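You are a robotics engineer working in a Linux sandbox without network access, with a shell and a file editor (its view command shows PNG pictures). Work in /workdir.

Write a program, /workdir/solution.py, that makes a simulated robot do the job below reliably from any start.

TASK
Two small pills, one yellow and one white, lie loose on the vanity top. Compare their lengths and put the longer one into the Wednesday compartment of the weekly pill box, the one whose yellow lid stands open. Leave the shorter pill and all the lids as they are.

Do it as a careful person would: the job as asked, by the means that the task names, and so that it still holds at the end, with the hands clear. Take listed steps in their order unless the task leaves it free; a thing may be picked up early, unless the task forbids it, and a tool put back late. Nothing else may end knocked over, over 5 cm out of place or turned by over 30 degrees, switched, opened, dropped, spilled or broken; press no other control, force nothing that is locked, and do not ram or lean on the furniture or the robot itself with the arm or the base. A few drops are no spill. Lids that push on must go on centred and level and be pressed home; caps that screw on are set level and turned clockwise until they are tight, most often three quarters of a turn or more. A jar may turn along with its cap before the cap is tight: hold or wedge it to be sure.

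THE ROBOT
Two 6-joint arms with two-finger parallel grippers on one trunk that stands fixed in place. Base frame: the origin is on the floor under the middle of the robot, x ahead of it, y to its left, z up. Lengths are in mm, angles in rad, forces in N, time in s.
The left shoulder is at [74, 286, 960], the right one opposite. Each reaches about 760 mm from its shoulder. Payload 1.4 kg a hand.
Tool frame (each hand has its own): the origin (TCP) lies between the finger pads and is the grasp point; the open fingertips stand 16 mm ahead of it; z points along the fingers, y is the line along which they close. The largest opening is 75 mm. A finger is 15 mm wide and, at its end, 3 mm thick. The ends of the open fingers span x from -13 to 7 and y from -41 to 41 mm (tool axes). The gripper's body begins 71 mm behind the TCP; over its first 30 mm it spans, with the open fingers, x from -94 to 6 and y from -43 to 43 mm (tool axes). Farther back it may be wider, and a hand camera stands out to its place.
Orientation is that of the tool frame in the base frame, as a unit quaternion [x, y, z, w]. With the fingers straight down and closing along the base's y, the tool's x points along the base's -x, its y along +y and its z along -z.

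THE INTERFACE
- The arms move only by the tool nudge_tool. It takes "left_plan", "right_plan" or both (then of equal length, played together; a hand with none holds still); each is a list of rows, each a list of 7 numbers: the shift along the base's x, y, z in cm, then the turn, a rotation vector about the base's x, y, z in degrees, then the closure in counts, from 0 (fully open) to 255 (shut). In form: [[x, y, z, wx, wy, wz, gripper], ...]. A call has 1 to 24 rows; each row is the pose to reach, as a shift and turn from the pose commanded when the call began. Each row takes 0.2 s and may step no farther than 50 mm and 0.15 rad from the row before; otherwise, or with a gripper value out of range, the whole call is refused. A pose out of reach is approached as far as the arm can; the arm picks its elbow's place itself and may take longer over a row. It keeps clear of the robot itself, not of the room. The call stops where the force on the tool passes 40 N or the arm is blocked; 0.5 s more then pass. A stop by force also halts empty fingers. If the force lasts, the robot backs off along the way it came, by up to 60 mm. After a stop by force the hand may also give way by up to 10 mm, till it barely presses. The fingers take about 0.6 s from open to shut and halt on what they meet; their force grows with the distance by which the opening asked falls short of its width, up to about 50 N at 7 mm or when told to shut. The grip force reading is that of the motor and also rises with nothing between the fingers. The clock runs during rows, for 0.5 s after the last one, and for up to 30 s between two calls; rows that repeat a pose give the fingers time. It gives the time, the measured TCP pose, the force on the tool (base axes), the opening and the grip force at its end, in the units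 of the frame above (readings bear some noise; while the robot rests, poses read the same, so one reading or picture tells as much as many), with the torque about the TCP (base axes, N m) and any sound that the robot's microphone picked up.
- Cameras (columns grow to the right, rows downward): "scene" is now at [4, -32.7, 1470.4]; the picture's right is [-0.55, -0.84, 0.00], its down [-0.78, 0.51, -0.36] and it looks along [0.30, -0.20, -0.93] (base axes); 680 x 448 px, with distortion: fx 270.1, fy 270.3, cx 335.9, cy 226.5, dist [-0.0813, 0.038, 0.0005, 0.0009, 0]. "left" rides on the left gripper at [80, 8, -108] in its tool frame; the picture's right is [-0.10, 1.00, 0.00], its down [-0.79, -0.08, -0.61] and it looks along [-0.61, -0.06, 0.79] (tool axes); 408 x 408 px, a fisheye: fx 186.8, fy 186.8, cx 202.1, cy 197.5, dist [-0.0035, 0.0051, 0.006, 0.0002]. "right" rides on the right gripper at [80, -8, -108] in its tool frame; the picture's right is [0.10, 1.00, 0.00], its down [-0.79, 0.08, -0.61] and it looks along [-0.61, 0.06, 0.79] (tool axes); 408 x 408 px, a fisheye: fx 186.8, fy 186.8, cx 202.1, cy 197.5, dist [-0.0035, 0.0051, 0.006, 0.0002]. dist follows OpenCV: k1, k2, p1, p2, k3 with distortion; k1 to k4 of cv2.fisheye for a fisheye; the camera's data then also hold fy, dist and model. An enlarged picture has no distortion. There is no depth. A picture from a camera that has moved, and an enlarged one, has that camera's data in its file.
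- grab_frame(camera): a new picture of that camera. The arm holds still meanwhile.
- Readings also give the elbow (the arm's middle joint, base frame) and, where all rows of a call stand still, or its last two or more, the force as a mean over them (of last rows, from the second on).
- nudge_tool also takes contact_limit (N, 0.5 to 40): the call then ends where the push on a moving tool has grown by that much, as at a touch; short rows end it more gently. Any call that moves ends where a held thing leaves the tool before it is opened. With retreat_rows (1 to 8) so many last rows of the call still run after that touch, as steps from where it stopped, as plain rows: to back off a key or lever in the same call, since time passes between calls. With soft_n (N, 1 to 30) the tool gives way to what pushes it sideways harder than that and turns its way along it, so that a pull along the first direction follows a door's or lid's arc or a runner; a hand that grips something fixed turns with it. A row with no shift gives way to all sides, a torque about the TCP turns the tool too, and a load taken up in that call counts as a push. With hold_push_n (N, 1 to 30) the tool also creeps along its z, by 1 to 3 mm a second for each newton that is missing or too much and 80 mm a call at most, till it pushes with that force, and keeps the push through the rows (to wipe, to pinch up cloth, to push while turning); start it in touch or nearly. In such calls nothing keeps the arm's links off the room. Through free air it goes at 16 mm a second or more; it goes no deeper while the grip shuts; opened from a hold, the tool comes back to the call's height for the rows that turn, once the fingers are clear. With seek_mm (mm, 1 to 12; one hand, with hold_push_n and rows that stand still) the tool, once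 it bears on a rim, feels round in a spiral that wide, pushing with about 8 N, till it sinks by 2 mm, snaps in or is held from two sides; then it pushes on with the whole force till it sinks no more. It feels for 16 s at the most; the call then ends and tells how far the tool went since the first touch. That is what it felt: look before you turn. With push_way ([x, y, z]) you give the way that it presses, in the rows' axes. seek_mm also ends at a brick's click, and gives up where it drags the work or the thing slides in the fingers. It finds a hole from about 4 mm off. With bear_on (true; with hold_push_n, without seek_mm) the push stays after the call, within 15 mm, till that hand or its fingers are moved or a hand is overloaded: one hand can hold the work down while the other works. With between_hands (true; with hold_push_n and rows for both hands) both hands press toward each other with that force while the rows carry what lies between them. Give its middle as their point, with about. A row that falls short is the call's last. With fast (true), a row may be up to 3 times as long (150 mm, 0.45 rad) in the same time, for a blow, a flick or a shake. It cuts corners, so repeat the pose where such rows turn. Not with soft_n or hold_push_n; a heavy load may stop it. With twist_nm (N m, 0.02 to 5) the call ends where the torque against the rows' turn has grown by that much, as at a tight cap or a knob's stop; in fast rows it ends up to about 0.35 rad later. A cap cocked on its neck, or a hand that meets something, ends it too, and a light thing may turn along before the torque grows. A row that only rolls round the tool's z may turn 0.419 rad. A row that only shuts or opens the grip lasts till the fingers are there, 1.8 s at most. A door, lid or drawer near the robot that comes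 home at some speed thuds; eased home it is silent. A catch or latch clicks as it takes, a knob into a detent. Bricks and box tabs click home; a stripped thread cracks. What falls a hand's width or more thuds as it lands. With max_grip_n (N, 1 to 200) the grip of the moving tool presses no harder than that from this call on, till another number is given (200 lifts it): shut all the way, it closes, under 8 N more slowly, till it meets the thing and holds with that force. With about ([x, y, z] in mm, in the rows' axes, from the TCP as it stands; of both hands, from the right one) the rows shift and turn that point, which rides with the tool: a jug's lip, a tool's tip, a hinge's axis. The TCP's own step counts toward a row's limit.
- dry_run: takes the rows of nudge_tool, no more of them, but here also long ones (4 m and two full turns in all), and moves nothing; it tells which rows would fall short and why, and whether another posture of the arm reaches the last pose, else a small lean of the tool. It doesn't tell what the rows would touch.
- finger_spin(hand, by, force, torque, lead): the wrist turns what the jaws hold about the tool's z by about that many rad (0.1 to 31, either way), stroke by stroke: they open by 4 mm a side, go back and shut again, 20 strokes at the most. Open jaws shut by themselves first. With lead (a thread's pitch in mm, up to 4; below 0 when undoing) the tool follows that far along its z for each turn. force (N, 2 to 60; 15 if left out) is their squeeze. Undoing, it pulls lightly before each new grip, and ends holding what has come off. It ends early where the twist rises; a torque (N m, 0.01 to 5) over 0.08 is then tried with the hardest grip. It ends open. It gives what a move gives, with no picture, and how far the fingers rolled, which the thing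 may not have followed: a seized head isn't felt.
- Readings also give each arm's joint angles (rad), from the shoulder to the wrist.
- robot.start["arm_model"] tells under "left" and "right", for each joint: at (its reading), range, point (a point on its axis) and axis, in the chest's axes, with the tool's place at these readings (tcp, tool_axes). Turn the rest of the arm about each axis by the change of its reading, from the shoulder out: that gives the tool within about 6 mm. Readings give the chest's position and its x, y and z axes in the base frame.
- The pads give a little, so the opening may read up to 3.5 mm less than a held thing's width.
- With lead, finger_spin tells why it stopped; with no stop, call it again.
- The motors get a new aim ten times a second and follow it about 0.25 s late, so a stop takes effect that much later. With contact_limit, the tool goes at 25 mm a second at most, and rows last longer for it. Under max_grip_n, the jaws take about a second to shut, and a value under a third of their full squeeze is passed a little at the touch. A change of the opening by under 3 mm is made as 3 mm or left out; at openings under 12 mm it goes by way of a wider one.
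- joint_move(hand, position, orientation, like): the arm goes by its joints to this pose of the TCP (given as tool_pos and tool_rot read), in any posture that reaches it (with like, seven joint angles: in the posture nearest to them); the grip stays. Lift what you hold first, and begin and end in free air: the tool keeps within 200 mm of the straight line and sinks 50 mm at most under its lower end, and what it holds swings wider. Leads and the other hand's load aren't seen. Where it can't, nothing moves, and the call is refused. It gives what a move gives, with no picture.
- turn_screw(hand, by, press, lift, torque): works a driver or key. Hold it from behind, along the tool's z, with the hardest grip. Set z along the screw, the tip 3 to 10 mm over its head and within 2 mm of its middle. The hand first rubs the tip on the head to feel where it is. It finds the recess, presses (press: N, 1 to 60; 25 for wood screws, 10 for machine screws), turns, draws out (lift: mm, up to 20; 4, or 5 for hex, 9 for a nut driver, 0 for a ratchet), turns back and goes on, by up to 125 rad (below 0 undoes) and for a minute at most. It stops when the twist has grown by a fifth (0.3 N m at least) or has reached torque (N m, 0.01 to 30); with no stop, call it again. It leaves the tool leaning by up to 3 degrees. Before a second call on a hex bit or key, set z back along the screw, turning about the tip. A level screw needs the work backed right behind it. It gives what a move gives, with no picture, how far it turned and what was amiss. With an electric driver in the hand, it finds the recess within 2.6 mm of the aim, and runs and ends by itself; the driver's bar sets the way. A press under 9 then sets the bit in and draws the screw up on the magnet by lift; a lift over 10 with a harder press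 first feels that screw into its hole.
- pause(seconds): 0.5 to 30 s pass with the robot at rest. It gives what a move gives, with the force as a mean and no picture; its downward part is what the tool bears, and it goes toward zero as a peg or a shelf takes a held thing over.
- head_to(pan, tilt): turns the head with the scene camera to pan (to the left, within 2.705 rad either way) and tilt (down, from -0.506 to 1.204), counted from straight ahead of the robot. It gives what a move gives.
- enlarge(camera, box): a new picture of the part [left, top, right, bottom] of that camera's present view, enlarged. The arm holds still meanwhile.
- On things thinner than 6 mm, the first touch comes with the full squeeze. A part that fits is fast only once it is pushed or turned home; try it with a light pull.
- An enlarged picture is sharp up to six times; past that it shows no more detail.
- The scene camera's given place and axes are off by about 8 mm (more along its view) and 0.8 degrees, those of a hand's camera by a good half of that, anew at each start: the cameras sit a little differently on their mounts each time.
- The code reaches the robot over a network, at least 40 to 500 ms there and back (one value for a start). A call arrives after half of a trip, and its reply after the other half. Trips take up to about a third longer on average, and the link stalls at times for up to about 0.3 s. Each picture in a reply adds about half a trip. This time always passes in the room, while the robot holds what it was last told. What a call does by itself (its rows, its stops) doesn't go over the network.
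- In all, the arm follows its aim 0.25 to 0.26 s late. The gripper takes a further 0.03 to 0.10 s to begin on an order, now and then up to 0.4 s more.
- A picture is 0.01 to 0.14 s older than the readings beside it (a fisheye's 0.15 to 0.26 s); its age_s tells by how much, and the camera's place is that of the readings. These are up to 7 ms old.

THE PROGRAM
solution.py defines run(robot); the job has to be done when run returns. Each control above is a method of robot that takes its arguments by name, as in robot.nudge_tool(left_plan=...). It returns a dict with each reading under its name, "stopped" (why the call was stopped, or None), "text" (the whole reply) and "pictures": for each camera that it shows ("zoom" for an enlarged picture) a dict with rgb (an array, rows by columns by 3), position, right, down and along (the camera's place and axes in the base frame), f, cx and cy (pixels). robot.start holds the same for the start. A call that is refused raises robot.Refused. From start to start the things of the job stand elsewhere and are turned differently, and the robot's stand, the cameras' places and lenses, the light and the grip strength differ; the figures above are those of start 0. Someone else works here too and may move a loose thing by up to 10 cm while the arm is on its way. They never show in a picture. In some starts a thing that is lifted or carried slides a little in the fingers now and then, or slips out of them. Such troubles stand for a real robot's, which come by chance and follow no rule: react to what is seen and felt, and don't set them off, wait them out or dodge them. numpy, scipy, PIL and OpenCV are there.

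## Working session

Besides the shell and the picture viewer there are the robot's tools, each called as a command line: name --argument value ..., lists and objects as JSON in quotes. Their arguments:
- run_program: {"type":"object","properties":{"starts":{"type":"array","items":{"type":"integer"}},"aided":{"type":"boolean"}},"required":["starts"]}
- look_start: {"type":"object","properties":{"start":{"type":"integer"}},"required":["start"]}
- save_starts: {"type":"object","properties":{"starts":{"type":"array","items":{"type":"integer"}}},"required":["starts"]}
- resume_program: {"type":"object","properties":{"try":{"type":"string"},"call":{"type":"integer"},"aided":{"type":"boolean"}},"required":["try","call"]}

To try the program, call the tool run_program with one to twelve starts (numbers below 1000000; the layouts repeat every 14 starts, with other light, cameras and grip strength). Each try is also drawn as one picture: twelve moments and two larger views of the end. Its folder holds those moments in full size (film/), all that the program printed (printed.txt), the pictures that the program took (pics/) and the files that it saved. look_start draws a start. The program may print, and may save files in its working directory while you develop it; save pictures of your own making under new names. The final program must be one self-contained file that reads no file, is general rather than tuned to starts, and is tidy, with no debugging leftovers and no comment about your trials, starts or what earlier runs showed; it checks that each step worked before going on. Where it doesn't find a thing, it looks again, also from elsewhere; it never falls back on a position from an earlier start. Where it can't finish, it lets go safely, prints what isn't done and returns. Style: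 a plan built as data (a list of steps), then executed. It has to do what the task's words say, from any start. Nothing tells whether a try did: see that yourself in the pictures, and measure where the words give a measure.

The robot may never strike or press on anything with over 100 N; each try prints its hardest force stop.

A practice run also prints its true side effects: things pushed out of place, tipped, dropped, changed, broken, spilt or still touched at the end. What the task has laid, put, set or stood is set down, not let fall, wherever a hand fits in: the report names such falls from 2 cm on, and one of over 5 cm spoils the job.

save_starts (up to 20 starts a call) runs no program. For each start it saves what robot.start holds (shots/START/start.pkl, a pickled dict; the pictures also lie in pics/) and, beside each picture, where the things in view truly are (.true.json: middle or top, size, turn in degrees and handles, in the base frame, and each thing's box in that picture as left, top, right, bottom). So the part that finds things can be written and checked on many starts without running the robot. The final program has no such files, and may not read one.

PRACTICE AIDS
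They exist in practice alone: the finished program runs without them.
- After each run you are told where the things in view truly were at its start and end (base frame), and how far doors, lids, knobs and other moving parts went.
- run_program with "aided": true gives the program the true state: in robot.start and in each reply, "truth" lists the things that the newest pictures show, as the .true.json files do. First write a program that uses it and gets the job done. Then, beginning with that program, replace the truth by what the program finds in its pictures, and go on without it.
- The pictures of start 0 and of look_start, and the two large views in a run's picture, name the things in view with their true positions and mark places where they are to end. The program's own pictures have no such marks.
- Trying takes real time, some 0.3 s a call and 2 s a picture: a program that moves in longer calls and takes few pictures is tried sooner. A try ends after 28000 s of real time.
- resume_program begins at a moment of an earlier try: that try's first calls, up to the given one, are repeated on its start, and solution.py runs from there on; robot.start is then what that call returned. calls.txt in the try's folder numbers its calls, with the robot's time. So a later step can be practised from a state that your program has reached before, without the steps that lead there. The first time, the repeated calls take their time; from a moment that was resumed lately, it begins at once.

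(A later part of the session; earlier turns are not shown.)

View /workdir/pics/a.png

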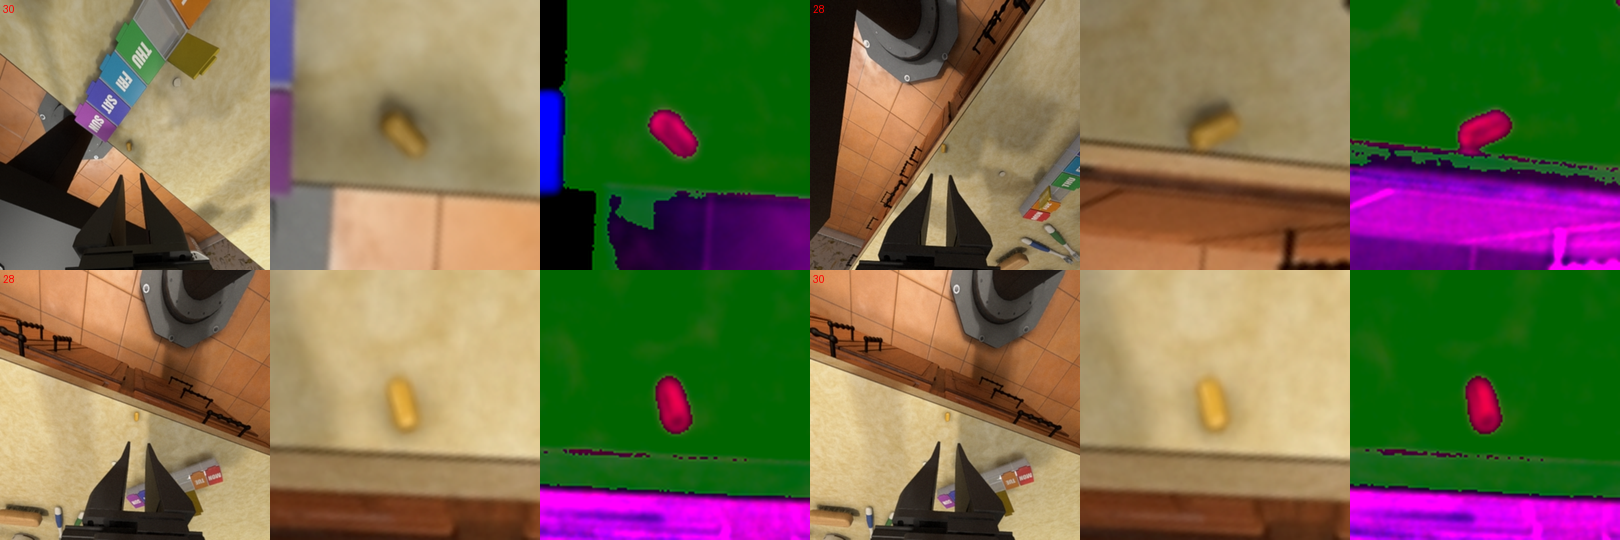

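```bash
cd /workdir; cat src/1_head.py src/2_vision.py
```

```text
"""Put the longer of two pills into the open Wednesday well of a weekly pill box.

The head camera draws a chart of the counter with the box and the pills on it. The arm's own
readings are too coarse for a pill, so the hand finds its true pose on that chart by matching the
counter's marbling in its own camera. Lengths are in mm; poses are 4 x 4 matrices.
"""
from contextlib import suppress
from dataclasses import dataclass, replace
from itertools import cycle

import cv2
import numpy as np
from scipy.optimize import least_squares, minimize
from scipy.spatial.transform import Rotation

# The counter, and the part of it that is charted.
COUNTER = 800.0
CHART_LOW, CHART_HIGH = np.array([220.0, -440.0]), np.array([780.0, 440.0])
PIXEL = 0.5

# The pill box in its own frame: the origin is on the counter under the middle of the open well,
# x runs from Monday to Sunday and y toward the hinges.
DAY_PITCH = 26.0
LID_HUES = {-2: 358, -1: 29, 1: 130, 2: 198, 3: 243, 4: 294}  # shut lids, by place in the row
LID_HALF_WIDTH, LID_FRONT, LID_BACK = 12.3, -21.0, 21.0
LID_MIDDLE, LID_TOP, RIM, WELL_FLOOR = 24.0, 25.0, 22.0, 3.0
WELL_HALF = np.array([12.0, 19.5])
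BOX_LOW, BOX_HIGH = np.array([-67.0, -25.0]), np.array([119.0, 23.0])
OPEN_LID_HINGE, OPEN_LID_EDGE = np.array([20.0, 23.0]), np.array([43.5, 64.0])  # (y, z)

PILL_MIDDLE = 3.0  # over what it lies on


class Setback(Exception):
    """A step did not work out; the job has to be taken up again."""


# ---------------------------------------------------------------- geometry

def pose(position, rotation=np.eye(3)):
    position = np.asarray(position, float)
    result = np.zeros(np.broadcast_shapes(position.shape[:-1], rotation.shape[:-2]) + (4, 4))
    result[..., :3, :3], result[..., :3, 3], result[..., 3, 3] = rotation, position, 1
    return result


def flat_pose(x, y, yaw):
    return pose([x, y, COUNTER], Rotation.from_euler("z", yaw).as_matrix())


def from_frame(frame, points):
    return points @ frame[..., :3, :3].swapaxes(-1, -2) + frame[..., None, :3, 3]


def into_frame(frame, points):
    return (points - frame[..., None, :3, 3]) @ frame[..., :3, :3]


def turn_between(start, end):
    """The rotation vector, in base axes, that turns one pose into another."""
    return Rotation.from_matrix(end[..., :3, :3] @ start[..., :3, :3].swapaxes(-1, -2)).as_rotvec()


def norm(vectors):
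    return np.linalg.norm(vectors, axis=-1)


def combinations(*values):
    """Every combination of the values, one per row."""
    return np.stack(np.meshgrid(*values, indexing="ij"), -1).reshape(-1, len(values)).astype(float)


# ---------------------------------------------------------------- pictures

@dataclass
class View:
    """A picture with its pinhole camera."""
    rgb: np.ndarray
    camera: np.ndarray
    focal: float
    centre: np.ndarray

    @classmethod
    def of(cls, picture):
        axes = np.array([picture["right"], picture["down"], picture["along"]]).T
        camera = pose(picture["position"], Rotation.from_matrix(axes).as_matrix())
        return cls(picture["rgb"], camera, picture["f"], np.array([picture["cx"], picture["cy"]]))

    @property
    def eye(self):
        return self.camera[:3, 3]

    def moved(self, motion):
        return replace(self, camera=motion @ self.camera)

    def project(self, points):
        local = into_frame(self.camera, points)
        return self.centre + self.focal * local[..., :2] / np.maximum(local[..., 2:], 1e-3)

    def cast(self, points, height):
        """Where the lines of sight through the points meet a level plane."""
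        rays = points - self.eye
        return self.eye + rays * (height - self.eye[2]) / rays[..., 2:]


class TopView:
    """Pictures redrawn as seen from straight above a level plane; rows run along x, columns along y."""

    def __init__(self, views, low, high, height):
        self.low, self.height = np.round(low), height
        self.eye = views[0].eye
        shape = tuple(np.round((high - low) / PIXEL).astype(int))
        self.points = self.place(np.dstack(np.indices(shape)))
        total, weight = np.zeros(shape + (3,), np.float32), np.zeros(shape, np.float32)
        for view in views:
            pixels = view.project(self.points).astype(np.float32)
            inset = np.minimum(pixels, np.float32(view.rgb.shape[1::-1]) - 1 - pixels).min(-1)
            share = np.maximum(inset - 1, 0) * (norm(self.points - view.eye) < 3 * (view.eye[2] - height))
            total += cv2.remap(view.rgb, pixels, None, cv2.INTER_LINEAR) * share[..., None]
            weight += share
        self.seen = weight > 0
        self.rgb = total / np.maximum(weight, 1e-6)[..., None]

    @classmethod
    def below(cls, view, height):
        """The part of the plane that a hand's camera sees well."""
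        reach = min(view.eye[2] - height + 20, 220)
        middle = view.eye[:2] + reach * view.camera[:2, 2]
        return cls([view], middle - reach, middle + reach, height)

    def place(self, cells):
        flat = self.low + PIXEL * np.asarray(cells)
        return np.concatenate([flat, np.full(flat.shape[:-1] + (1,), self.height)], -1)

    def cells(self, points):
        return (points[..., :2] - self.low) / PIXEL

    def sample(self, image, points):
        cells = self.cells(points).astype(np.float32)[None, :, ::-1].copy()
        return cv2.remap(image, cells, None, cv2.INTER_LINEAR)[0]


def blur(image, mm):
    return cv2.GaussianBlur(image, (0, 0), mm / PIXEL)


def disc(mm):
    size = 2 * round(mm / PIXEL) + 1
    return cv2.getStructuringElement(cv2.MORPH_ELLIPSE, (size, size))


def grown(mask, mm):
    return cv2.dilate(mask.astype(np.uint8), disc(mm)) > 0


def tints(rgb):
    """Brightness, warmth (red over blue) and redness (red over green), all as logarithms."""
    light = np.log(rgb.astype(np.float32) + 4)
    return light.mean(-1), light[..., 0] - light[..., 2], light[..., 0] - light[..., 1]


def bare_counter(top):
    """Where the top view has the counter's colour: the commonest one that is not dark."""
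    bright, warm, red = tints(top.rgb)
    lit = top.seen & (bright > np.percentile(bright[top.seen], 80) - 0.9)
    counts, warms, reds = np.histogram2d(warm[lit], red[lit], 40, [[0, 1], [-0.2, 0.3]])
    row, column = np.unravel_index(cv2.GaussianBlur(counts, (0, 0), 2).argmax(), counts.shape)
    return lit & (abs(warm - warms[row]) < 0.3) & (abs(red - reds[column]) < 0.12)


# ---------------------------------------------------------------- the hand's place on the chart

def marbling(top):
    """The counter's pattern, freed from light and shadow, and where it can be seen."""
    mask = (~grown(~bare_counter(top), 1.5)).astype(np.float32)
    warm = tints(top.rgb)[1]

    def mean(image, mm):
        return blur(image * mask, mm) / (blur(mask, mm) + 1e-4)

    pattern = (mean(warm, 0.75) - mean(warm, 3.5)) * mask
    return pattern / np.sqrt(mean(pattern ** 2, 5) + 1e-6), mask


def peak(scores):
    """The best cell of a score map, to a fraction of a cell; None if it lies on the border."""
    row, column = np.unravel_index(scores.argmax(), scores.shape)
    if not (0 < row < scores.shape[0] - 1 and 0 < column < scores.shape[1] - 1):
        return None
    before, best, after = np.array([scores[row - 1:row + 2, column], scores[row, column - 1:column + 2]]).T
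    return np.array([row, column]) + 0.5 * (before - after) / (before - 2 * best + after - 1e-9)


class Chart:
    """The counter as the head camera sees it."""
    PATCH = 28  # half the side of a matched patch, in cells

    def __init__(self, views):
        self.top = TopView(views, CHART_LOW, CHART_HIGH, COUNTER)
        self.pattern, self.bare = marbling(self.top)

    def bareness(self, point, half_x, half_y):
        """The share of a rectangle around the point that is bare counter."""
        around = combinations(range(-half_x, half_x + 1, 5), range(-half_y, half_y + 1, 5), [0])
        return self.top.sample(self.bare, point + around).mean()

    def matches(self, view, reach):
        """Pairs of points: where the view puts a patch of marbling, and where the chart has it."""
        top = TopView.below(view, COUNTER)
        pattern, mask = marbling(top)
        half, pairs = self.PATCH, []
        spread, stride = half + round(reach / PIXEL), max(20, len(mask) // 20)
        for cell in combinations(*(range(half, size - half, stride) for size in mask.shape)).astype(int):
            patch = tuple(slice(middle - half, middle + half + 1) for middle in cell)
            charted = np.round(self.top.cells(top.place(cell))).astype(int)
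            low, high = np.maximum(charted - spread, 0), np.clip(charted + spread + 1, 0, self.pattern.shape)
            if mask[patch].mean() < 0.8 or (high - low).min() < 2 * half + 3:
                continue
            window = self.pattern[low[0]:high[0], low[1]:high[1]]
            scores = cv2.matchTemplate(window, pattern[patch], cv2.TM_CCOEFF_NORMED)
            best = peak(scores)
            if best is not None and scores.max() > 0.45:
                pairs.append([top.place(cell), self.top.place(low + half + best)])
        return np.array(pairs).reshape(-1, 2, 3).swapaxes(0, 1)

    def locate(self, view, doubt):
        """The view with its camera where it truly is on the chart, or None."""
        for reach in (doubt, 5, 2.5):
            seen, charted = self.matches(view, reach)
            if len(seen) < 10:
                return None
            flat = [points[:, :2].astype(np.float32) for points in (seen, charted)]
            agree = cv2.estimateAffine2D(*flat, ransacReprojThreshold=min(reach / 2, 4))[1].ravel() > 0
            if agree.sum() < 10:
                return None

            def motion(change):
                return pose(view.eye + change[:3], Rotation.from_rotvec(change[3:] / 100).as_matrix()) @ pose(-view.eye)

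            def misfit(change):
                moved = motion(change)
                landed = view.moved(moved).cast(from_frame(moved, seen[agree]), COUNTER)
                return np.r_[(landed - charted[agree])[:, :2].ravel(), 0.02 * change]

            fit = least_squares(misfit, np.zeros(6), loss="soft_l1", f_scale=0.3)
            view = view.moved(motion(fit.x))
        return view if np.median(abs(fit.fun)) < 0.4 else None


# ---------------------------------------------------------------- the pill box

def lid_colours(top):
    """For each shut lid, how well every cell has its colour (0 to 1)."""
    hue, saturation, value = cv2.split(cv2.cvtColor(top.rgb / 255, cv2.COLOR_RGB2HSV))
    colours = {}
    for day, wanted in LID_HUES.items():
        width, pale = (16, 0.45) if day == -1 else (28, 0.22)
        apart = abs((hue - wanted + 180) % 360 - 180)
        colours[day] = np.clip(2 - 2 * apart / width, 0, 1) * np.clip((saturation - pale) / 0.2, 0, 1) * (value > 0.15)
    return colours


def lid_outline():
    """Points on the edges of a lid, away from its letters and its tab, with their outward normals."""
    sides = [(x * LID_HALF_WIDTH, y, 0, x, 0, 0) for x in (-1, 1) for y in (-18, -15, -12, 12, 15, 18)]
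    back = [(x, LID_BACK, 0, 0, 1, 0) for x in (-10, -6, -2, 2, 6, 10)]
    front = [(x, LID_FRONT, 0, 0, -1, 0) for x in (-10.5, -10, -9.5, 9.5, 10, 10.5)]
    outline = np.array(sides + back + front, float)
    return outline[:, :3], outline[:, 3:]


def guess_box(top, colours):
    """The place and turn at which the row of lid colours fits best, roughly."""
    step = 4
    letters = np.ones((round(15 / PIXEL) + 1,) * 2, np.uint8)
    coarse = {day: blur(cv2.morphologyEx(image, cv2.MORPH_CLOSE, letters), 9)[::step, ::step]
              for day, image in colours.items()}
    best = (-1, None)
    for yaw in np.radians(np.arange(0, 360, 4)):
        stride = DAY_PITCH / PIXEL / step * np.array([np.sin(yaw), np.cos(yaw)])
        total = sum(cv2.warpAffine(image, np.c_[np.eye(2), -day * stride], image.shape[::-1])
                    for day, image in coarse.items())
        if total.max() > best[0]:
            cell = np.array(np.unravel_index(total.argmax(), total.shape))
            best = (total.max(), [*top.place(step * cell)[:2], yaw])
    return best[1]


def find_box(top, near=None):
    """The box's pose and how large it appears (1 is true size) in a top view at lid height, or None."""
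    colours = lid_colours(top)
    points, normals = lid_outline()
    value = top.rgb.max(-1)
    fingers = (value < 0.45 * np.median(value[top.seen])) & (top.rgb.min(-1) > 0.65 * value)
    in_sight = (~grown(cleaned(fingers | ~top.seen, 1), 3)).astype(np.float32)

    def along_edges(fit, images, outward):
        frame, size = flat_pose(*fit[:2], fit[2] / 50), 1 + fit[3] / 50
        return np.array([top.sample(image, from_frame(frame, (points + [day * DAY_PITCH, 0, 0]) * size + outward * normals))
                         for day, image in images.items()])

    def contrast(fit, images, width):
        return along_edges(fit, images, -width) - along_edges(fit, images, width)

    for known in ([] if near is None else [near]) + [None]:
        x, y, yaw = guess_box(top, colours) if known is None else (*known[:2, 3], np.arctan2(known[1, 0], known[0, 0]))
        fit = np.array([x, y, 50 * yaw, 0])
        for width in (3, 1.2):
            images = {day: blur(image, width * 0.7) for day, image in colours.items()}
            weights = along_edges(fit, dict.fromkeys(images, in_sight), 0)
            simplex = fit + np.r_[np.zeros((1, 4)), width / 2 * np.eye(4)]
            fit = minimize(lambda fit: 0.05 * fit[3] ** 2 - (weights * contrast(fit, images, width)).sum(), fit,
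                           method="Nelder-Mead", options={"initial_simplex": simplex, "xatol": 0.02, "fatol": 0.02}).x
        clear = contrast(fit, colours, 1.5) > 0.4
        if (clear.mean(1) > 0.4).sum() >= 2 and clear[:, normals[:, 1] != 0].sum() >= 10 and abs(fit[3]) < 2.5:
            return flat_pose(*fit[:2], fit[2] / 50), 1 + fit[3] / 50
    return None


def open_lid(count=12):
    """Points all over the open lid, in the box's frame."""
    across, along = combinations(np.linspace(-LID_HALF_WIDTH, LID_HALF_WIDTH, 7), np.linspace(0, 1, count)).T
    return np.c_[across, OPEN_LID_HINGE + along[:, None] * (OPEN_LID_EDGE - OPEN_LID_HINGE)]


def hidden_by_box(top, view, box):
    """The cells of a top view that the box's body, and those that its open lid, covers."""
    body = combinations(*zip(BOX_LOW + [1, 2], BOX_HIGH - 1), (0, LID_TOP))
    masks = []
    for points in (body, open_lid(2)):
        cells = top.cells(view.cast(from_frame(box, points), top.height))[:, ::-1]
        mask = np.zeros(top.seen.shape, np.uint8)
        masks.append(cv2.fillConvexPoly(mask, cv2.convexHull(np.round(cells).astype(np.int32)), 1) > 0)
    return masks


# ---------------------------------------------------------------- the pills

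@dataclass
class Pill:
    colour: str
    middle: np.ndarray
    heading: float
    length: float
    width: float
    whole: bool  # no part of it may be hidden


def measure_pill(colour, top, points, whole):
    """A pill from the points within its outline, which its height draws out when seen at a slant."""
    middle = points.mean(0)
    slant = (middle - top.eye)[:2] / (top.eye - middle)[2]
    spread = np.cov(points[:, :2].T) - np.outer(slant, slant) * (PILL_MIDDLE / 2) ** 2
    squares, axes = np.linalg.eigh(spread)
    width, length = 3.85 * np.sqrt(np.maximum(squares, 0)) + PIXEL
    return Pill(colour, middle, np.arctan2(axes[1, 1], axes[0, 1]), length, width, whole)


def against_counter(top):
    """The tints of every cell less those of the bare counter around it."""
    counter = bare_counter(top)[..., None]
    size = top.seen.shape[::-1]
    small = cv2.resize(np.dstack([top.rgb * counter, counter]).astype(np.float32), None, fx=0.125, fy=0.125,
                       interpolation=cv2.INTER_AREA)
    mean = cv2.resize(cv2.GaussianBlur(small, (0, 0), 4), size)
    mean = mean[..., :3] / (mean[..., 3:] + 1e-6)
    alike = abs(tints(top.rgb)[1] - tints(mean)[1])[..., None] < 0.15
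    filled = np.where(counter & alike, top.rgb, mean)
    around = cv2.medianBlur(filled.astype(np.uint8), 2 * round(12 / PIXEL) + 1)
    return [blur(here - there, 0.3) for here, there in zip(tints(top.rgb), tints(around))]


def cleaned(mask, mm):
    return cv2.morphologyEx(mask.astype(np.uint8), cv2.MORPH_OPEN, disc(mm))


def pill_sized(mask):
    """The patches of a mask that are as large as a pill, numbered from 1."""
    _, labels, stats, _ = cv2.connectedComponentsWithStats(cleaned(mask, 1))
    area = stats[:, cv2.CC_STAT_AREA] * PIXEL ** 2
    fits = (20 < area) & (area < 260)
    return (np.cumsum(fits) * fits)[labels]


def find_pills(top, view, box):
    """Small yellow or white things that lie by themselves on the counter, the clearest first."""
    bright, warm, red = against_counter(top)
    boxed = np.logical_or(*hidden_by_box(top, view, box))
    free = top.seen & ~boxed
    strength = {"yellow": warm / 0.45 * ((red > 0) & (red < 0.33)),
                "white": (bright - warm / 2) / 0.16 * ((warm < -0.1) & (abs(red) < 0.15))}
    patches = {colour: pill_sized(free & (image > 1)) for colour, image in strength.items()}
    shade = (bright < -0.4) & (abs(warm + 0.2) < 0.3) & (abs(red) < 0.2)
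    excused = shade | grown(boxed | (sum(patches.values()) > 0), 2)
    plain = free & (abs(warm) < 0.15) & (abs(red) < 0.06)
    green_or_blue = free & ((warm < -0.8) | (red < -0.3))
    found = []
    for colour, labels in patches.items():
        for label in range(1, labels.max() + 1):
            rows, columns = np.nonzero(labels == label)
            near = np.s_[max(rows.min() - 24, 0):rows.max() + 25, max(columns.min() - 24, 0):columns.max() + 25]
            blob = labels[near] == label
            ring, wide_ring = (grown(blob, mm) & ~excused[near] for mm in (6, 12))
            pill = measure_pill(colour, top, top.points[near][blob], free[near][grown(blob, 1)].all())
            vivid, alone = strength[colour][near][blob].mean(), plain[near][ring].sum() / (ring.sum() + 1)
            fits = top.seen[near][grown(blob, 1.5)].all() and 5 < pill.width < 14 and pill.length < 28
            if fits and vivid > 1.45 and alone > 0.5 and green_or_blue[near][wide_ring].mean() < 0.015:
                found.append((min(vivid, 2.5) * alone ** 2 * min(pill.width, 7), pill))
    return [pill for _, pill in sorted(found, key=lambda entry: -entry[0])]


def shows_in_well(view, box, colour):
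    """Whether a pill of that colour is to be seen in the open well."""
    top = TopView([view], box[:2, 3] - 30, box[:2, 3] + 30, COUNTER + WELL_FLOOR + PILL_MIDDLE)
    inside = top.seen & ~grown(hidden_by_box(top, view, box)[1], 1)
    for points in (top.points, view.cast(top.points, COUNTER + LID_TOP)):
        inside &= (abs(into_frame(box, points)[..., :2]) < WELL_HALF).all(-1)
    if not inside.any():
        return False
    hue, saturation, value = cv2.split(cv2.cvtColor(top.rgb / 255, cv2.COLOR_RGB2HSV))
    if colour == "yellow":
        alike = (abs(hue - 42) < 14) & (saturation > 0.5)
    else:
        alike = (saturation < 0.25) & (value > 1.25 * np.median(value[inside]))
    return cleaned(inside & alike, 1).sum() * PIXEL ** 2 > 15


def find_clutter(top, view, box):
    """Points over whatever else stands on the counter; the wider a thing, the taller it is taken to be."""
    bright, warm, _ = against_counter(top)
    things = top.seen & (~bare_counter(top) | ((warm < -0.15) & (bright > -0.1)))
    things = cleaned(things & ~grown(np.logical_or(*hidden_by_box(top, view, box)), 5), 2)
    _, labels, stats, _ = cv2.connectedComponentsWithStats(things)
    beyond_edge = grown(~top.seen, 3) & (top.points[..., 0] < top.points[..., 0].mean())
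    beyond_edge[0] = True
    keep = stats[:, cv2.CC_STAT_AREA] * PIXEL ** 2 > 260
    keep[labels[beyond_edge]] = keep[0] = False
    inset = cv2.distanceTransform(keep[labels].astype(np.uint8), cv2.DIST_L2, 3)[::12, ::12] * PIXEL
    points = top.points[::12, ::12][inset > 0]
    points[:, 2] += np.minimum(15 + 3 * inset[inset > 0], 60)
    return points


def find_fingertips(view, expected):
    """The topmost points of the two dark, grey fingers, which are expected near these pixels; or None."""
    reach = int(0.14 * view.focal)
    left, upper = np.maximum(expected.min(0) - reach, 0).astype(int)
    right, lower = expected.max(0).astype(int) + reach
    window = cv2.GaussianBlur(view.rgb[upper:lower, left:right].astype(np.float32), (0, 0), 0.7)
    value, greyness = window.max(-1), window.min(-1) / (window.max(-1) + 1)
    dark, light = np.percentile(value[-10:], 5), np.percentile(value[:reach // 2], 25)
    grey = np.median(greyness[-10:][value[-10:] <= 1.3 * dark + 3])
    _, labels = cv2.connectedComponents(((value < (dark + light) / 2) & (greyness > grey - 0.14)).astype(np.uint8))
    tips = []
    for label in np.argsort(np.bincount(labels[-1], minlength=3)[1:])[-2:] + 1:
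        rows, columns = np.nonzero(labels == label)
        if light < 1.4 * dark or len(rows) < 100 or rows.min() == 0:
            return None
        tips.append([left + columns[rows <= rows.min() + view.focal / 100].mean(), upper + rows.min()])
    return np.array(sorted(tips))
```

```bash
cd /workdir; cat src/3_arm.py
```

```text
# ---------------------------------------------------------------- the arms

TIP = pose([1, 0, 16])  # the middle of the flat fingertips in the tool frame; hand poses are of this point
TIP_CORNER = np.array([5.5, 1.7, -0.3])  # the corner that the hand's camera sees, y counted from the pad
FULL_GAP, GRIP_FORCE = 75.0, 7.0
STICTION = np.array([5, 15, 14, 10, 7, 6]) / 1000  # how far a joint may stick short of its aim, in rad
ELBOW_ROOM = np.array([0.1, 0.1, 0.5, 0.1, 0.15, 0.12])  # kept to the ends of the joints' ranges
RADIUS = 150.0  # weighs a turn against a shift


def raised(hands, height):
    """The hands drawn up in the plane of their fingers."""
    across = hands[..., :3, 1]
    up = [0, 0, 1] - across * across[..., 2:]
    return pose(hands[..., :3, 3] + up / up[..., 2:] * np.asarray(height)[..., None], hands[..., :3, :3])


class Arm:
    """One arm. It keeps the joint angles it was last told, and by how much the hand is truly off its readings."""

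    def __init__(self, robot, name):
        self.robot, self.name, self.reading = robot, name, robot.start
        model, chest = robot.start["arm_model"][name], np.array(robot.start["chest position"])
        self.used = np.ptp(model["range"], axis=1) > 0
        self.home, self.limits, self.pivots, axes = (np.array(model[key])[self.used] for key in ("at", "range", "point", "axis"))
        self.pivots, self.axes = self.pivots + chest, axes / norm(axes)[:, None]
        self.tool = pose(model["tcp"] + chest, Rotation.from_matrix(np.transpose(model["tool_axes"])).as_matrix())
        self.lens = View.of(robot.start["pictures"][name])
        self.joints, self.opening = self.home.copy(), FULL_GAP
        self.bend, self.shift = np.zeros(6), np.zeros(3)
        self.tip = None

    # -- kinematics

    def chain(self, joints):
        """The tool's pose at these joint angles, and every joint's axis with a point on it."""
        frame, axes, pivots = np.eye(4), [], []
        for turn, axis, pivot in zip(np.moveaxis(joints - self.home, -1, 0), self.axes, self.pivots):
            rotation = Rotation.from_rotvec(turn[..., None] * axis).as_matrix()
            frame = frame @ pose(pivot - rotation @ pivot, rotation)
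            axes.append(frame[..., :3, :3] @ axis)
            pivots.append(frame[..., :3, :3] @ pivot + frame[..., :3, 3])
        return frame @ self.tool, np.stack(axes, -2), np.stack(pivots, -2)

    def forward(self, joints):
        """The hand's true pose at these joint angles, and its Jacobian."""
        tool, axes, pivots = self.chain(joints + self.bend)
        hand = tool @ TIP
        jacobian = np.concatenate([np.cross(axes, hand[..., None, :3, 3] - pivots), RADIUS * axes], -1)
        return pose(self.shift) @ hand, jacobian.swapaxes(-1, -2)

    @property
    def pose(self):
        """Where the hand truly is: where it was told to go, and as far off that as the readings show."""
        lag = (self.read_pose() - self.chain(self.joints)[0])[:3, 3]
        return pose(lag) @ self.forward(self.joints)[0]

    @property
    def gap(self):
        return self.reading[self.name + "_finger_gap"]

    def inverse(self, goals, seed=None):
        """Joint angles that come nearest to the goals, and by how much they miss."""
        joints = np.broadcast_to(self.home if seed is None else seed, goals.shape[:-2] + (6,))
        for _ in range(25):
            reached, jacobian = self.forward(joints)
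            error = np.concatenate([(goals - reached)[..., :3, 3], RADIUS * turn_between(reached, goals)], -1)
            across = jacobian.swapaxes(-1, -2)
            step = np.linalg.solve(across @ jacobian + 100 * np.eye(6), across @ error[..., None])[..., 0]
            step *= 0.5 / np.maximum(abs(step).max(-1, keepdims=True), 0.5)
            joints = np.clip(joints + step, *(self.limits + np.outer(ELBOW_ROOM / 2, [1, -1])).T)
            if abs(step).max() < 1e-4:
                break
        return joints, norm(error)

    def strain(self, goals):
        """0 where the goals are reached with ease, up to 1 at the ends of the joints' ranges, else infinite."""
        joints, miss = self.inverse(goals)
        room = np.minimum(joints - self.limits[:, 0], self.limits[:, 1] - joints) - ELBOW_ROOM / 2
        return np.where(miss < 0.5, np.clip(1 - room / 0.35, 0, 1).max(-1) ** 2, np.inf)

    def above(self, hand, height):
        """The hand drawn up by that height; where the arm is too short for that, it leans toward the shoulder."""
        place, rotation = raised(hand, height)[:3, 3], hand[:3, :3]
        axis = np.cross(place - self.pivots[0], [0, 0, 1])
        leans = Rotation.from_rotvec(np.outer(np.radians(np.arange(0, 41, 2)), axis / norm(axis))).as_matrix()
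        hands = pose(place, leans @ rotation)
        return hands[np.isfinite(self.strain(hands)).argmax()]

    def line(self, start, goal, stride):
        """Joint angles that take the fingertips straight from the start angles to a goal pose."""
        end = self.inverse(goal)[0]
        first, last = self.forward(np.array([start, end]))[0][:, :3, 3]
        count = int(max(norm(last - first) / stride, abs(end - start).sum() / 0.1)) + 1
        share = np.linspace(0, 1, count + 1)[1:, None]
        joints = start + share * (end - start)
        return self.inverse(pose(first + share * (last - first), self.forward(joints)[0][:, :3, :3]), joints)[0]

    # -- moving

    def read_pose(self):
        rotation = Rotation.from_quat(self.reading[self.name + "_tool_rot"]).as_matrix()
        return pose(self.reading[self.name + "_tool_pos"], rotation)

    def play(self, path, **options):
        """Go through these joint angles, one row each."""
        for first in range(0, len(path), 24):
            part = np.asarray(path[first:first + 24])
            start, tools = self.chain(self.joints)[0], self.chain(part)[0]
            closure = np.full(len(part), round(255 * (1 - self.opening / FULL_GAP)))
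            rows = np.c_[(tools - start)[:, :3, 3] / 10, np.degrees(turn_between(start, tools)), closure]
            self.reading = self.robot.nudge_tool(**{self.name + "_plan": rows.tolist()}, **options)
            self.joints = part[-1]
            if self.reading["stopped"] or norm((self.read_pose() - tools[-1])[:3, 3]) > 25:
                self.joints = np.array(self.reading[self.name + "_joint angles"])[self.used]
                raise Setback(f"the {self.name} arm stopped short ({self.reading['stopped'] or 'out of reach'})")

    def move(self, goal, stride=20):
        self.play(self.line(self.joints, goal, stride))

    def miss(self, goal):
        """The hand's distance from the goal; height counts half, and a turn counts at the fingers' edge."""
        return norm((goal - self.pose)[:3, 3] * [1, 1, 0.5]) + 10 * norm(turn_between(self.pose, goal))

    def ease(self, goal, within=np.inf):
        """Go a short way and come to rest there: the joints quiver, ever less, so that none sticks far off."""
        aim, signs = goal, combinations(*[(1, -1)] * 6)
        for _ in range(6):
            path = self.line(self.joints, aim, 4)
            quiver = STICTION * signs[norm((signs * STICTION) @ self.forward(path[-1])[1][:3].T).argmin()]
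            sizes = np.r_[np.full(len(path) - 1, 1.5), np.linspace(1.8, 0.2, 12), 0]
            path = path[np.minimum(np.arange(len(sizes)), len(path) - 1)]
            self.play(path + np.outer(sizes * (-1) ** np.arange(len(sizes)), quiver))
            if self.miss(goal) < within:
                return
            aim = pose(np.clip(0.3 * (goal - self.pose)[:3, 3], -1, 1)) @ aim

    def grip(self, opening):
        self.opening = opening
        self.play([self.joints] * 4, max_grip_n=GRIP_FORCE)

    # -- seeing

    def picture(self, half_angle, upward):
        middle, half = self.lens.centre - [0, upward * self.lens.focal], half_angle * self.lens.focal
        box = np.r_[middle - half, middle + half].round().astype(int).tolist()
        return View.of(self.robot.enlarge(camera=self.name, box=box)["pictures"]["zoom"])

    def find_own_tips(self):
        """Measure where the fingertips are in the hand's camera, which never sits quite as given."""
        sights = []
        for opening in (FULL_GAP, 64, 20):
            self.grip(opening)
            view = self.picture(0.4, 0.08).moved(np.linalg.inv(self.read_pose() @ TIP))
            corners = (TIP_CORNER + [0, self.gap / 2, 0]) * [[1, -1, 1], [1, 1, 1]]
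            pixels = find_fingertips(view, view.project(corners))
            if pixels is None:
                return False
            sights.append((view, corners, pixels))

        def misfit(offset):
            return np.ravel([view.project(corners + offset) - pixels for view, corners, pixels in sights])

        fit = least_squares(misfit, np.zeros(3), loss="cauchy", f_scale=2)
        if (norm(fit.fun.reshape(-1, 2)) < 3).sum() >= 5 and norm(fit.x) < 22:
            self.tip = TIP @ pose(fit.x)
        return self.tip is not None

    def look(self, chart):
        """A picture of the hand's camera, placed on the chart, and the hand's true pose."""
        hand = self.read_pose() @ (TIP if self.tip is None else self.tip)
        for half_angle, upward in ((0.6, 0.2), (0.7, 0.25)):
            view = self.picture(half_angle, upward).moved(self.pose @ np.linalg.inv(hand))
            placed = chart.locate(view, 20) or chart.locate(view, 65)
            if placed:
                true = placed.camera @ np.linalg.inv(view.camera) @ self.pose
                if norm(turn_between(self.pose, true)) < 0.3:
                    return placed, true
        raise Setback(f"the {self.name} hand cannot tell where it is over the counter")

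    def learn(self, true):
        """Take the hand's true pose into account from now on: its turn as a bend of the wrist, the rest as a shift."""
        for _ in range(3):
            reached, jacobian = self.forward(self.joints)
            self.bend[3:] += np.linalg.solve(jacobian[3:, 3:], RADIUS * turn_between(reached, true))
        self.shift += (true - self.pose)[:3, 3]


# ---------------------------------------------------------------- planning

RELEASE_OPENING = 4.0  # how far the fingers part to let go
SKIM, BERTH = COUNTER + 18, 11.0  # a travelling hand's least height, and its distance from things


def hand_rotation(yaw, pitch, roll):
    """Fingers down with the camera toward the yaw, then leant toward the camera and sideways (degrees)."""
    angles = np.stack(np.broadcast_arrays(yaw, pitch, roll), -1)
    return Rotation.from_euler("ZYX", angles, degrees=True).as_matrix() @ np.diag([1.0, -1, -1])


def clearance(hands, gap, points, load=0):
    """How far each hand stays from the points. A held pill stands out to half-length load."""
    gaps = np.broadcast_to(gap, len(hands))[:, None]
    result = []
    for part in np.array_split(np.arange(len(hands)), len(hands) // 200 + 1):
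        x, y, z = np.moveaxis(into_frame(hands[part], points).astype(np.float32), -1, 0)
        y, up = abs(y), -z
        thickness = np.interp(up, [0, 10, 20, 30, 87], [3, 5, 6.5, 8, 31])
        fingers = [z, x - 6, -(x + 6 + 0.93 * up) / 1.37, y - gaps[part] / 2 - thickness, up - 87]
        pill = [z - 1, abs(x) - load, y - gaps[part] / 2, up - 7]
        body = [abs(x + 45) - 50, y - 50, 87 - up]
        camera = [abs(x - 50) - 47, y - 26, 106 - up]
        solids = [np.maximum.reduce(faces) for faces in (fingers, pill, body, camera)]
        result.append(np.minimum.reduce(solids).min(-1, initial=50))
    return np.concatenate(result)


def box_points():
    """Points on the box that a hand from above would meet first, in the box's frame."""
    def outline(low, high, height, step):
        xs, ys = (np.linspace(a, b, int((b - a) / step) + 2) for a, b in zip(low, high))
        return np.r_[combinations(xs, ys[[0, -1]], [height]), combinations(xs[[0, -1]], ys, [height])]

    beside = DAY_PITCH - LID_HALF_WIDTH
    parts = [outline(-WELL_HALF, WELL_HALF, height, 2.5) for height in (RIM, RIM - 7, RIM - 14)]
    for left, right in ((BOX_LOW[0], -beside), (beside, BOX_HIGH[0])):
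        parts.append(outline([left, BOX_LOW[1]], [right, BOX_HIGH[1]], LID_TOP, 3.5))
        parts.append(combinations(np.arange(left + 4, right, 8), [-14, -5, 5, 14], [LID_TOP]))
    parts.append(combinations(np.arange(-12, 13, 3), [LID_FRONT], [RIM]))
    return np.concatenate(parts + [open_lid()])


def pill_points(pill):
    """Points over a pill's outline."""
    angles = np.linspace(0, 2 * np.pi, 20, endpoint=False)
    outline = np.c_[np.cos(angles) * (pill.length + 1) / 2, np.sin(angles) * (pill.width + 1) / 2, np.full(20, PILL_MIDDLE)]
    turn = Rotation.from_euler("z", pill.heading).as_matrix()
    return from_frame(pose(pill.middle, turn), np.r_[outline, [[0, 0, PILL_MIDDLE]]])


@dataclass
class Hold:
    """A pose of the hand at a pill: the fingers' gap on it, the gap to open to, and how good that is."""
    pose: np.ndarray
    gap: float
    opening: float
    score: float


def best_of(arm, hands, scores, height, like):
    """The best of the hands that the arm reaches, also from that height above; None if there is none."""
    if like is not None:
        scores = scores - 2 * norm(turn_between(like, hands))
    order = np.argsort(-scores)[:np.isfinite(scores).sum()]
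    best, top = None, -np.inf
    for part in np.array_split(order, len(order) // 300 + 1):
        if len(part) == 0 or scores[part[0]] <= top:
            break
        total = scores[part] - 4 * np.maximum(arm.strain(hands[part]), arm.strain(raised(hands[part], height)))
        if total.max() > top:
            best, top = part[total.argmax()], total.max()
    return best, top


def plan_pinch(arm, pill, obstacles, like=None):
    """The best way to pinch the pill: across if there is room, else by its ends."""
    flip, skew, pitch, roll, offset, air = combinations(
        (0, 180), (0, -12, 12, -25, 25, 90), (0, 8, 16, 24, 32, 40), (0, -7, 7), (0, -2.5, 2.5), (2.5, 4)).T
    rotation = hand_rotation(np.degrees(pill.heading) + flip + skew, pitch, roll)
    gap = np.where(skew == 90, pill.length, pill.width)
    opening = pill.width + (pill.length - pill.width) * abs(np.sin(np.radians(skew))) + 2 * air
    hands = pose(pill.middle, rotation) @ pose(np.outer(offset + np.minimum(pitch, 30) / 9, [-1, 0, 0]))
    lowest = hands[:, 2, 3] - 6 * abs(hands[:, 2, 0]) - (opening / 2 + 3) * abs(hands[:, 2, 1])
    hands = hands @ pose(np.outer((pill.middle[2] - PILL_MIDDLE - lowest) / hands[:, 2, 2], [0, 0, 1]))
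    near = obstacles[norm(obstacles - pill.middle) < 170]
    clear = np.minimum(*(clearance(raised(hands, height), opening, near) for height in (0, 25)))
    scores = (3 * np.minimum(clear, 2) + 0.4 * np.minimum(clear, 8) + 1.5 * air - (pitch / 20) ** 2 - 0.35 * abs(roll)
              - np.where(skew == 90, 4.5, 0.1 * abs(skew)) - 0.5 * abs(offset) * (1 + pitch / 15))
    best, score = best_of(arm, hands, np.where(clear > 0.8, scores, -np.inf), 40, like)
    return None if best is None else Hold(hands[best], gap[best], opening[best], score)


def plan_release(arm, box, gap, load, like=None):
    """The best way to let go of a pill in the well: as deep as leaves the fingers some air."""
    yaw, pitch, roll, offset, height = combinations(
        np.arange(0, 360, 10), (0, 10, 20, 30, 40), (0, -8, 8, -16, 16), (0, -4, 4), (9, 11.5, 14, 17)).T
    rotation = hand_rotation(yaw, pitch, roll)
    middle = rotation @ [-0.465, 0, -1]
    lean = middle / middle[:, 2:] * 0.7 * (RIM - height)[:, None] * [1, 1, 0]
    hands = pose(np.c_[0 * offset, offset, height] - lean, rotation)
    points = box_points()
    points = points[(abs(points[:, 0]) < 40) | (points[:, 2] > LID_TOP)]
    opening = gap + RELEASE_OPENING
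    clear = clearance(hands, opening, points, load)
    scores = 3 * np.minimum(clear, 2) + 0.3 * np.minimum(clear, 4) - 0.4 * height - 0.03 * pitch - 0.08 * abs(roll) - 0.1 * abs(offset)
    scores[clear < 0.4] = -np.inf
    fair = np.isfinite(scores)
    scores[fair] -= 0.6 * np.maximum(8 - clearance(raised(hands[fair], 28), opening, points, load), 0)
    best, score = best_of(arm, box @ hands, scores, 30, like)
    return None if best is None else Hold(box @ hands[best], gap, opening, score)


def plan_vantage(arm, point, obstacles):
    """A pose from which the hand's camera looks down on the point as steeply as the arm allows."""
    rotation = hand_rotation(*combinations(np.arange(0, 360, 20), (-15, 0, 15, 30, 45), (-20, 0, 20)).T)
    sight = rotation @ [-0.3, 0, 0.95]
    hands = pose(point - 250 * sight - rotation @ [79, 0, -124], rotation)
    clear = (hands[:, 2, 3] > COUNTER + 90) & (clearance(hands, FULL_GAP, obstacles) > 2 * BERTH)
    best, _ = best_of(arm, hands, np.where(clear, -30 * sight[:, 2], -np.inf), 0, arm.pose)
    return None if best is None else hands[best]


def plan_route(arm, goal, gap, obstacles, load=0):
    """Waypoints to a place over the goal: level for as far as that is clear, then over what is in the way."""
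    def level(hand, height):
        return arm.above(hand, height - hand[2, 3])

    def sweep(start, end):
        hands = np.r_[[start], arm.forward(arm.line(arm.inverse(start)[0], end, 6))[0]]
        return hands, clearance(hands, gap, obstacles, load)

    start = level(arm.pose, np.clip(arm.pose[2, 3], SKIM, COUNTER + 130))
    hands, clear = sweep(start, level(goal, start[2, 3]))
    stop = hands[max(np.argmax(np.r_[clear < 2 * BERTH, True]) - 1, 0)]
    for height in max(start[2, 3], goal[2, 3]) + np.arange(0, 120, 6):
        _, clear = sweep(level(stop, height), level(goal, height))
        if clear.min() >= min(BERTH, clear[0] - 0.5, clear[-1] - 0.5):
            return [start, stop, level(stop, height), level(goal, height)]
    raise Setback("there is no clear way for the hand")
```

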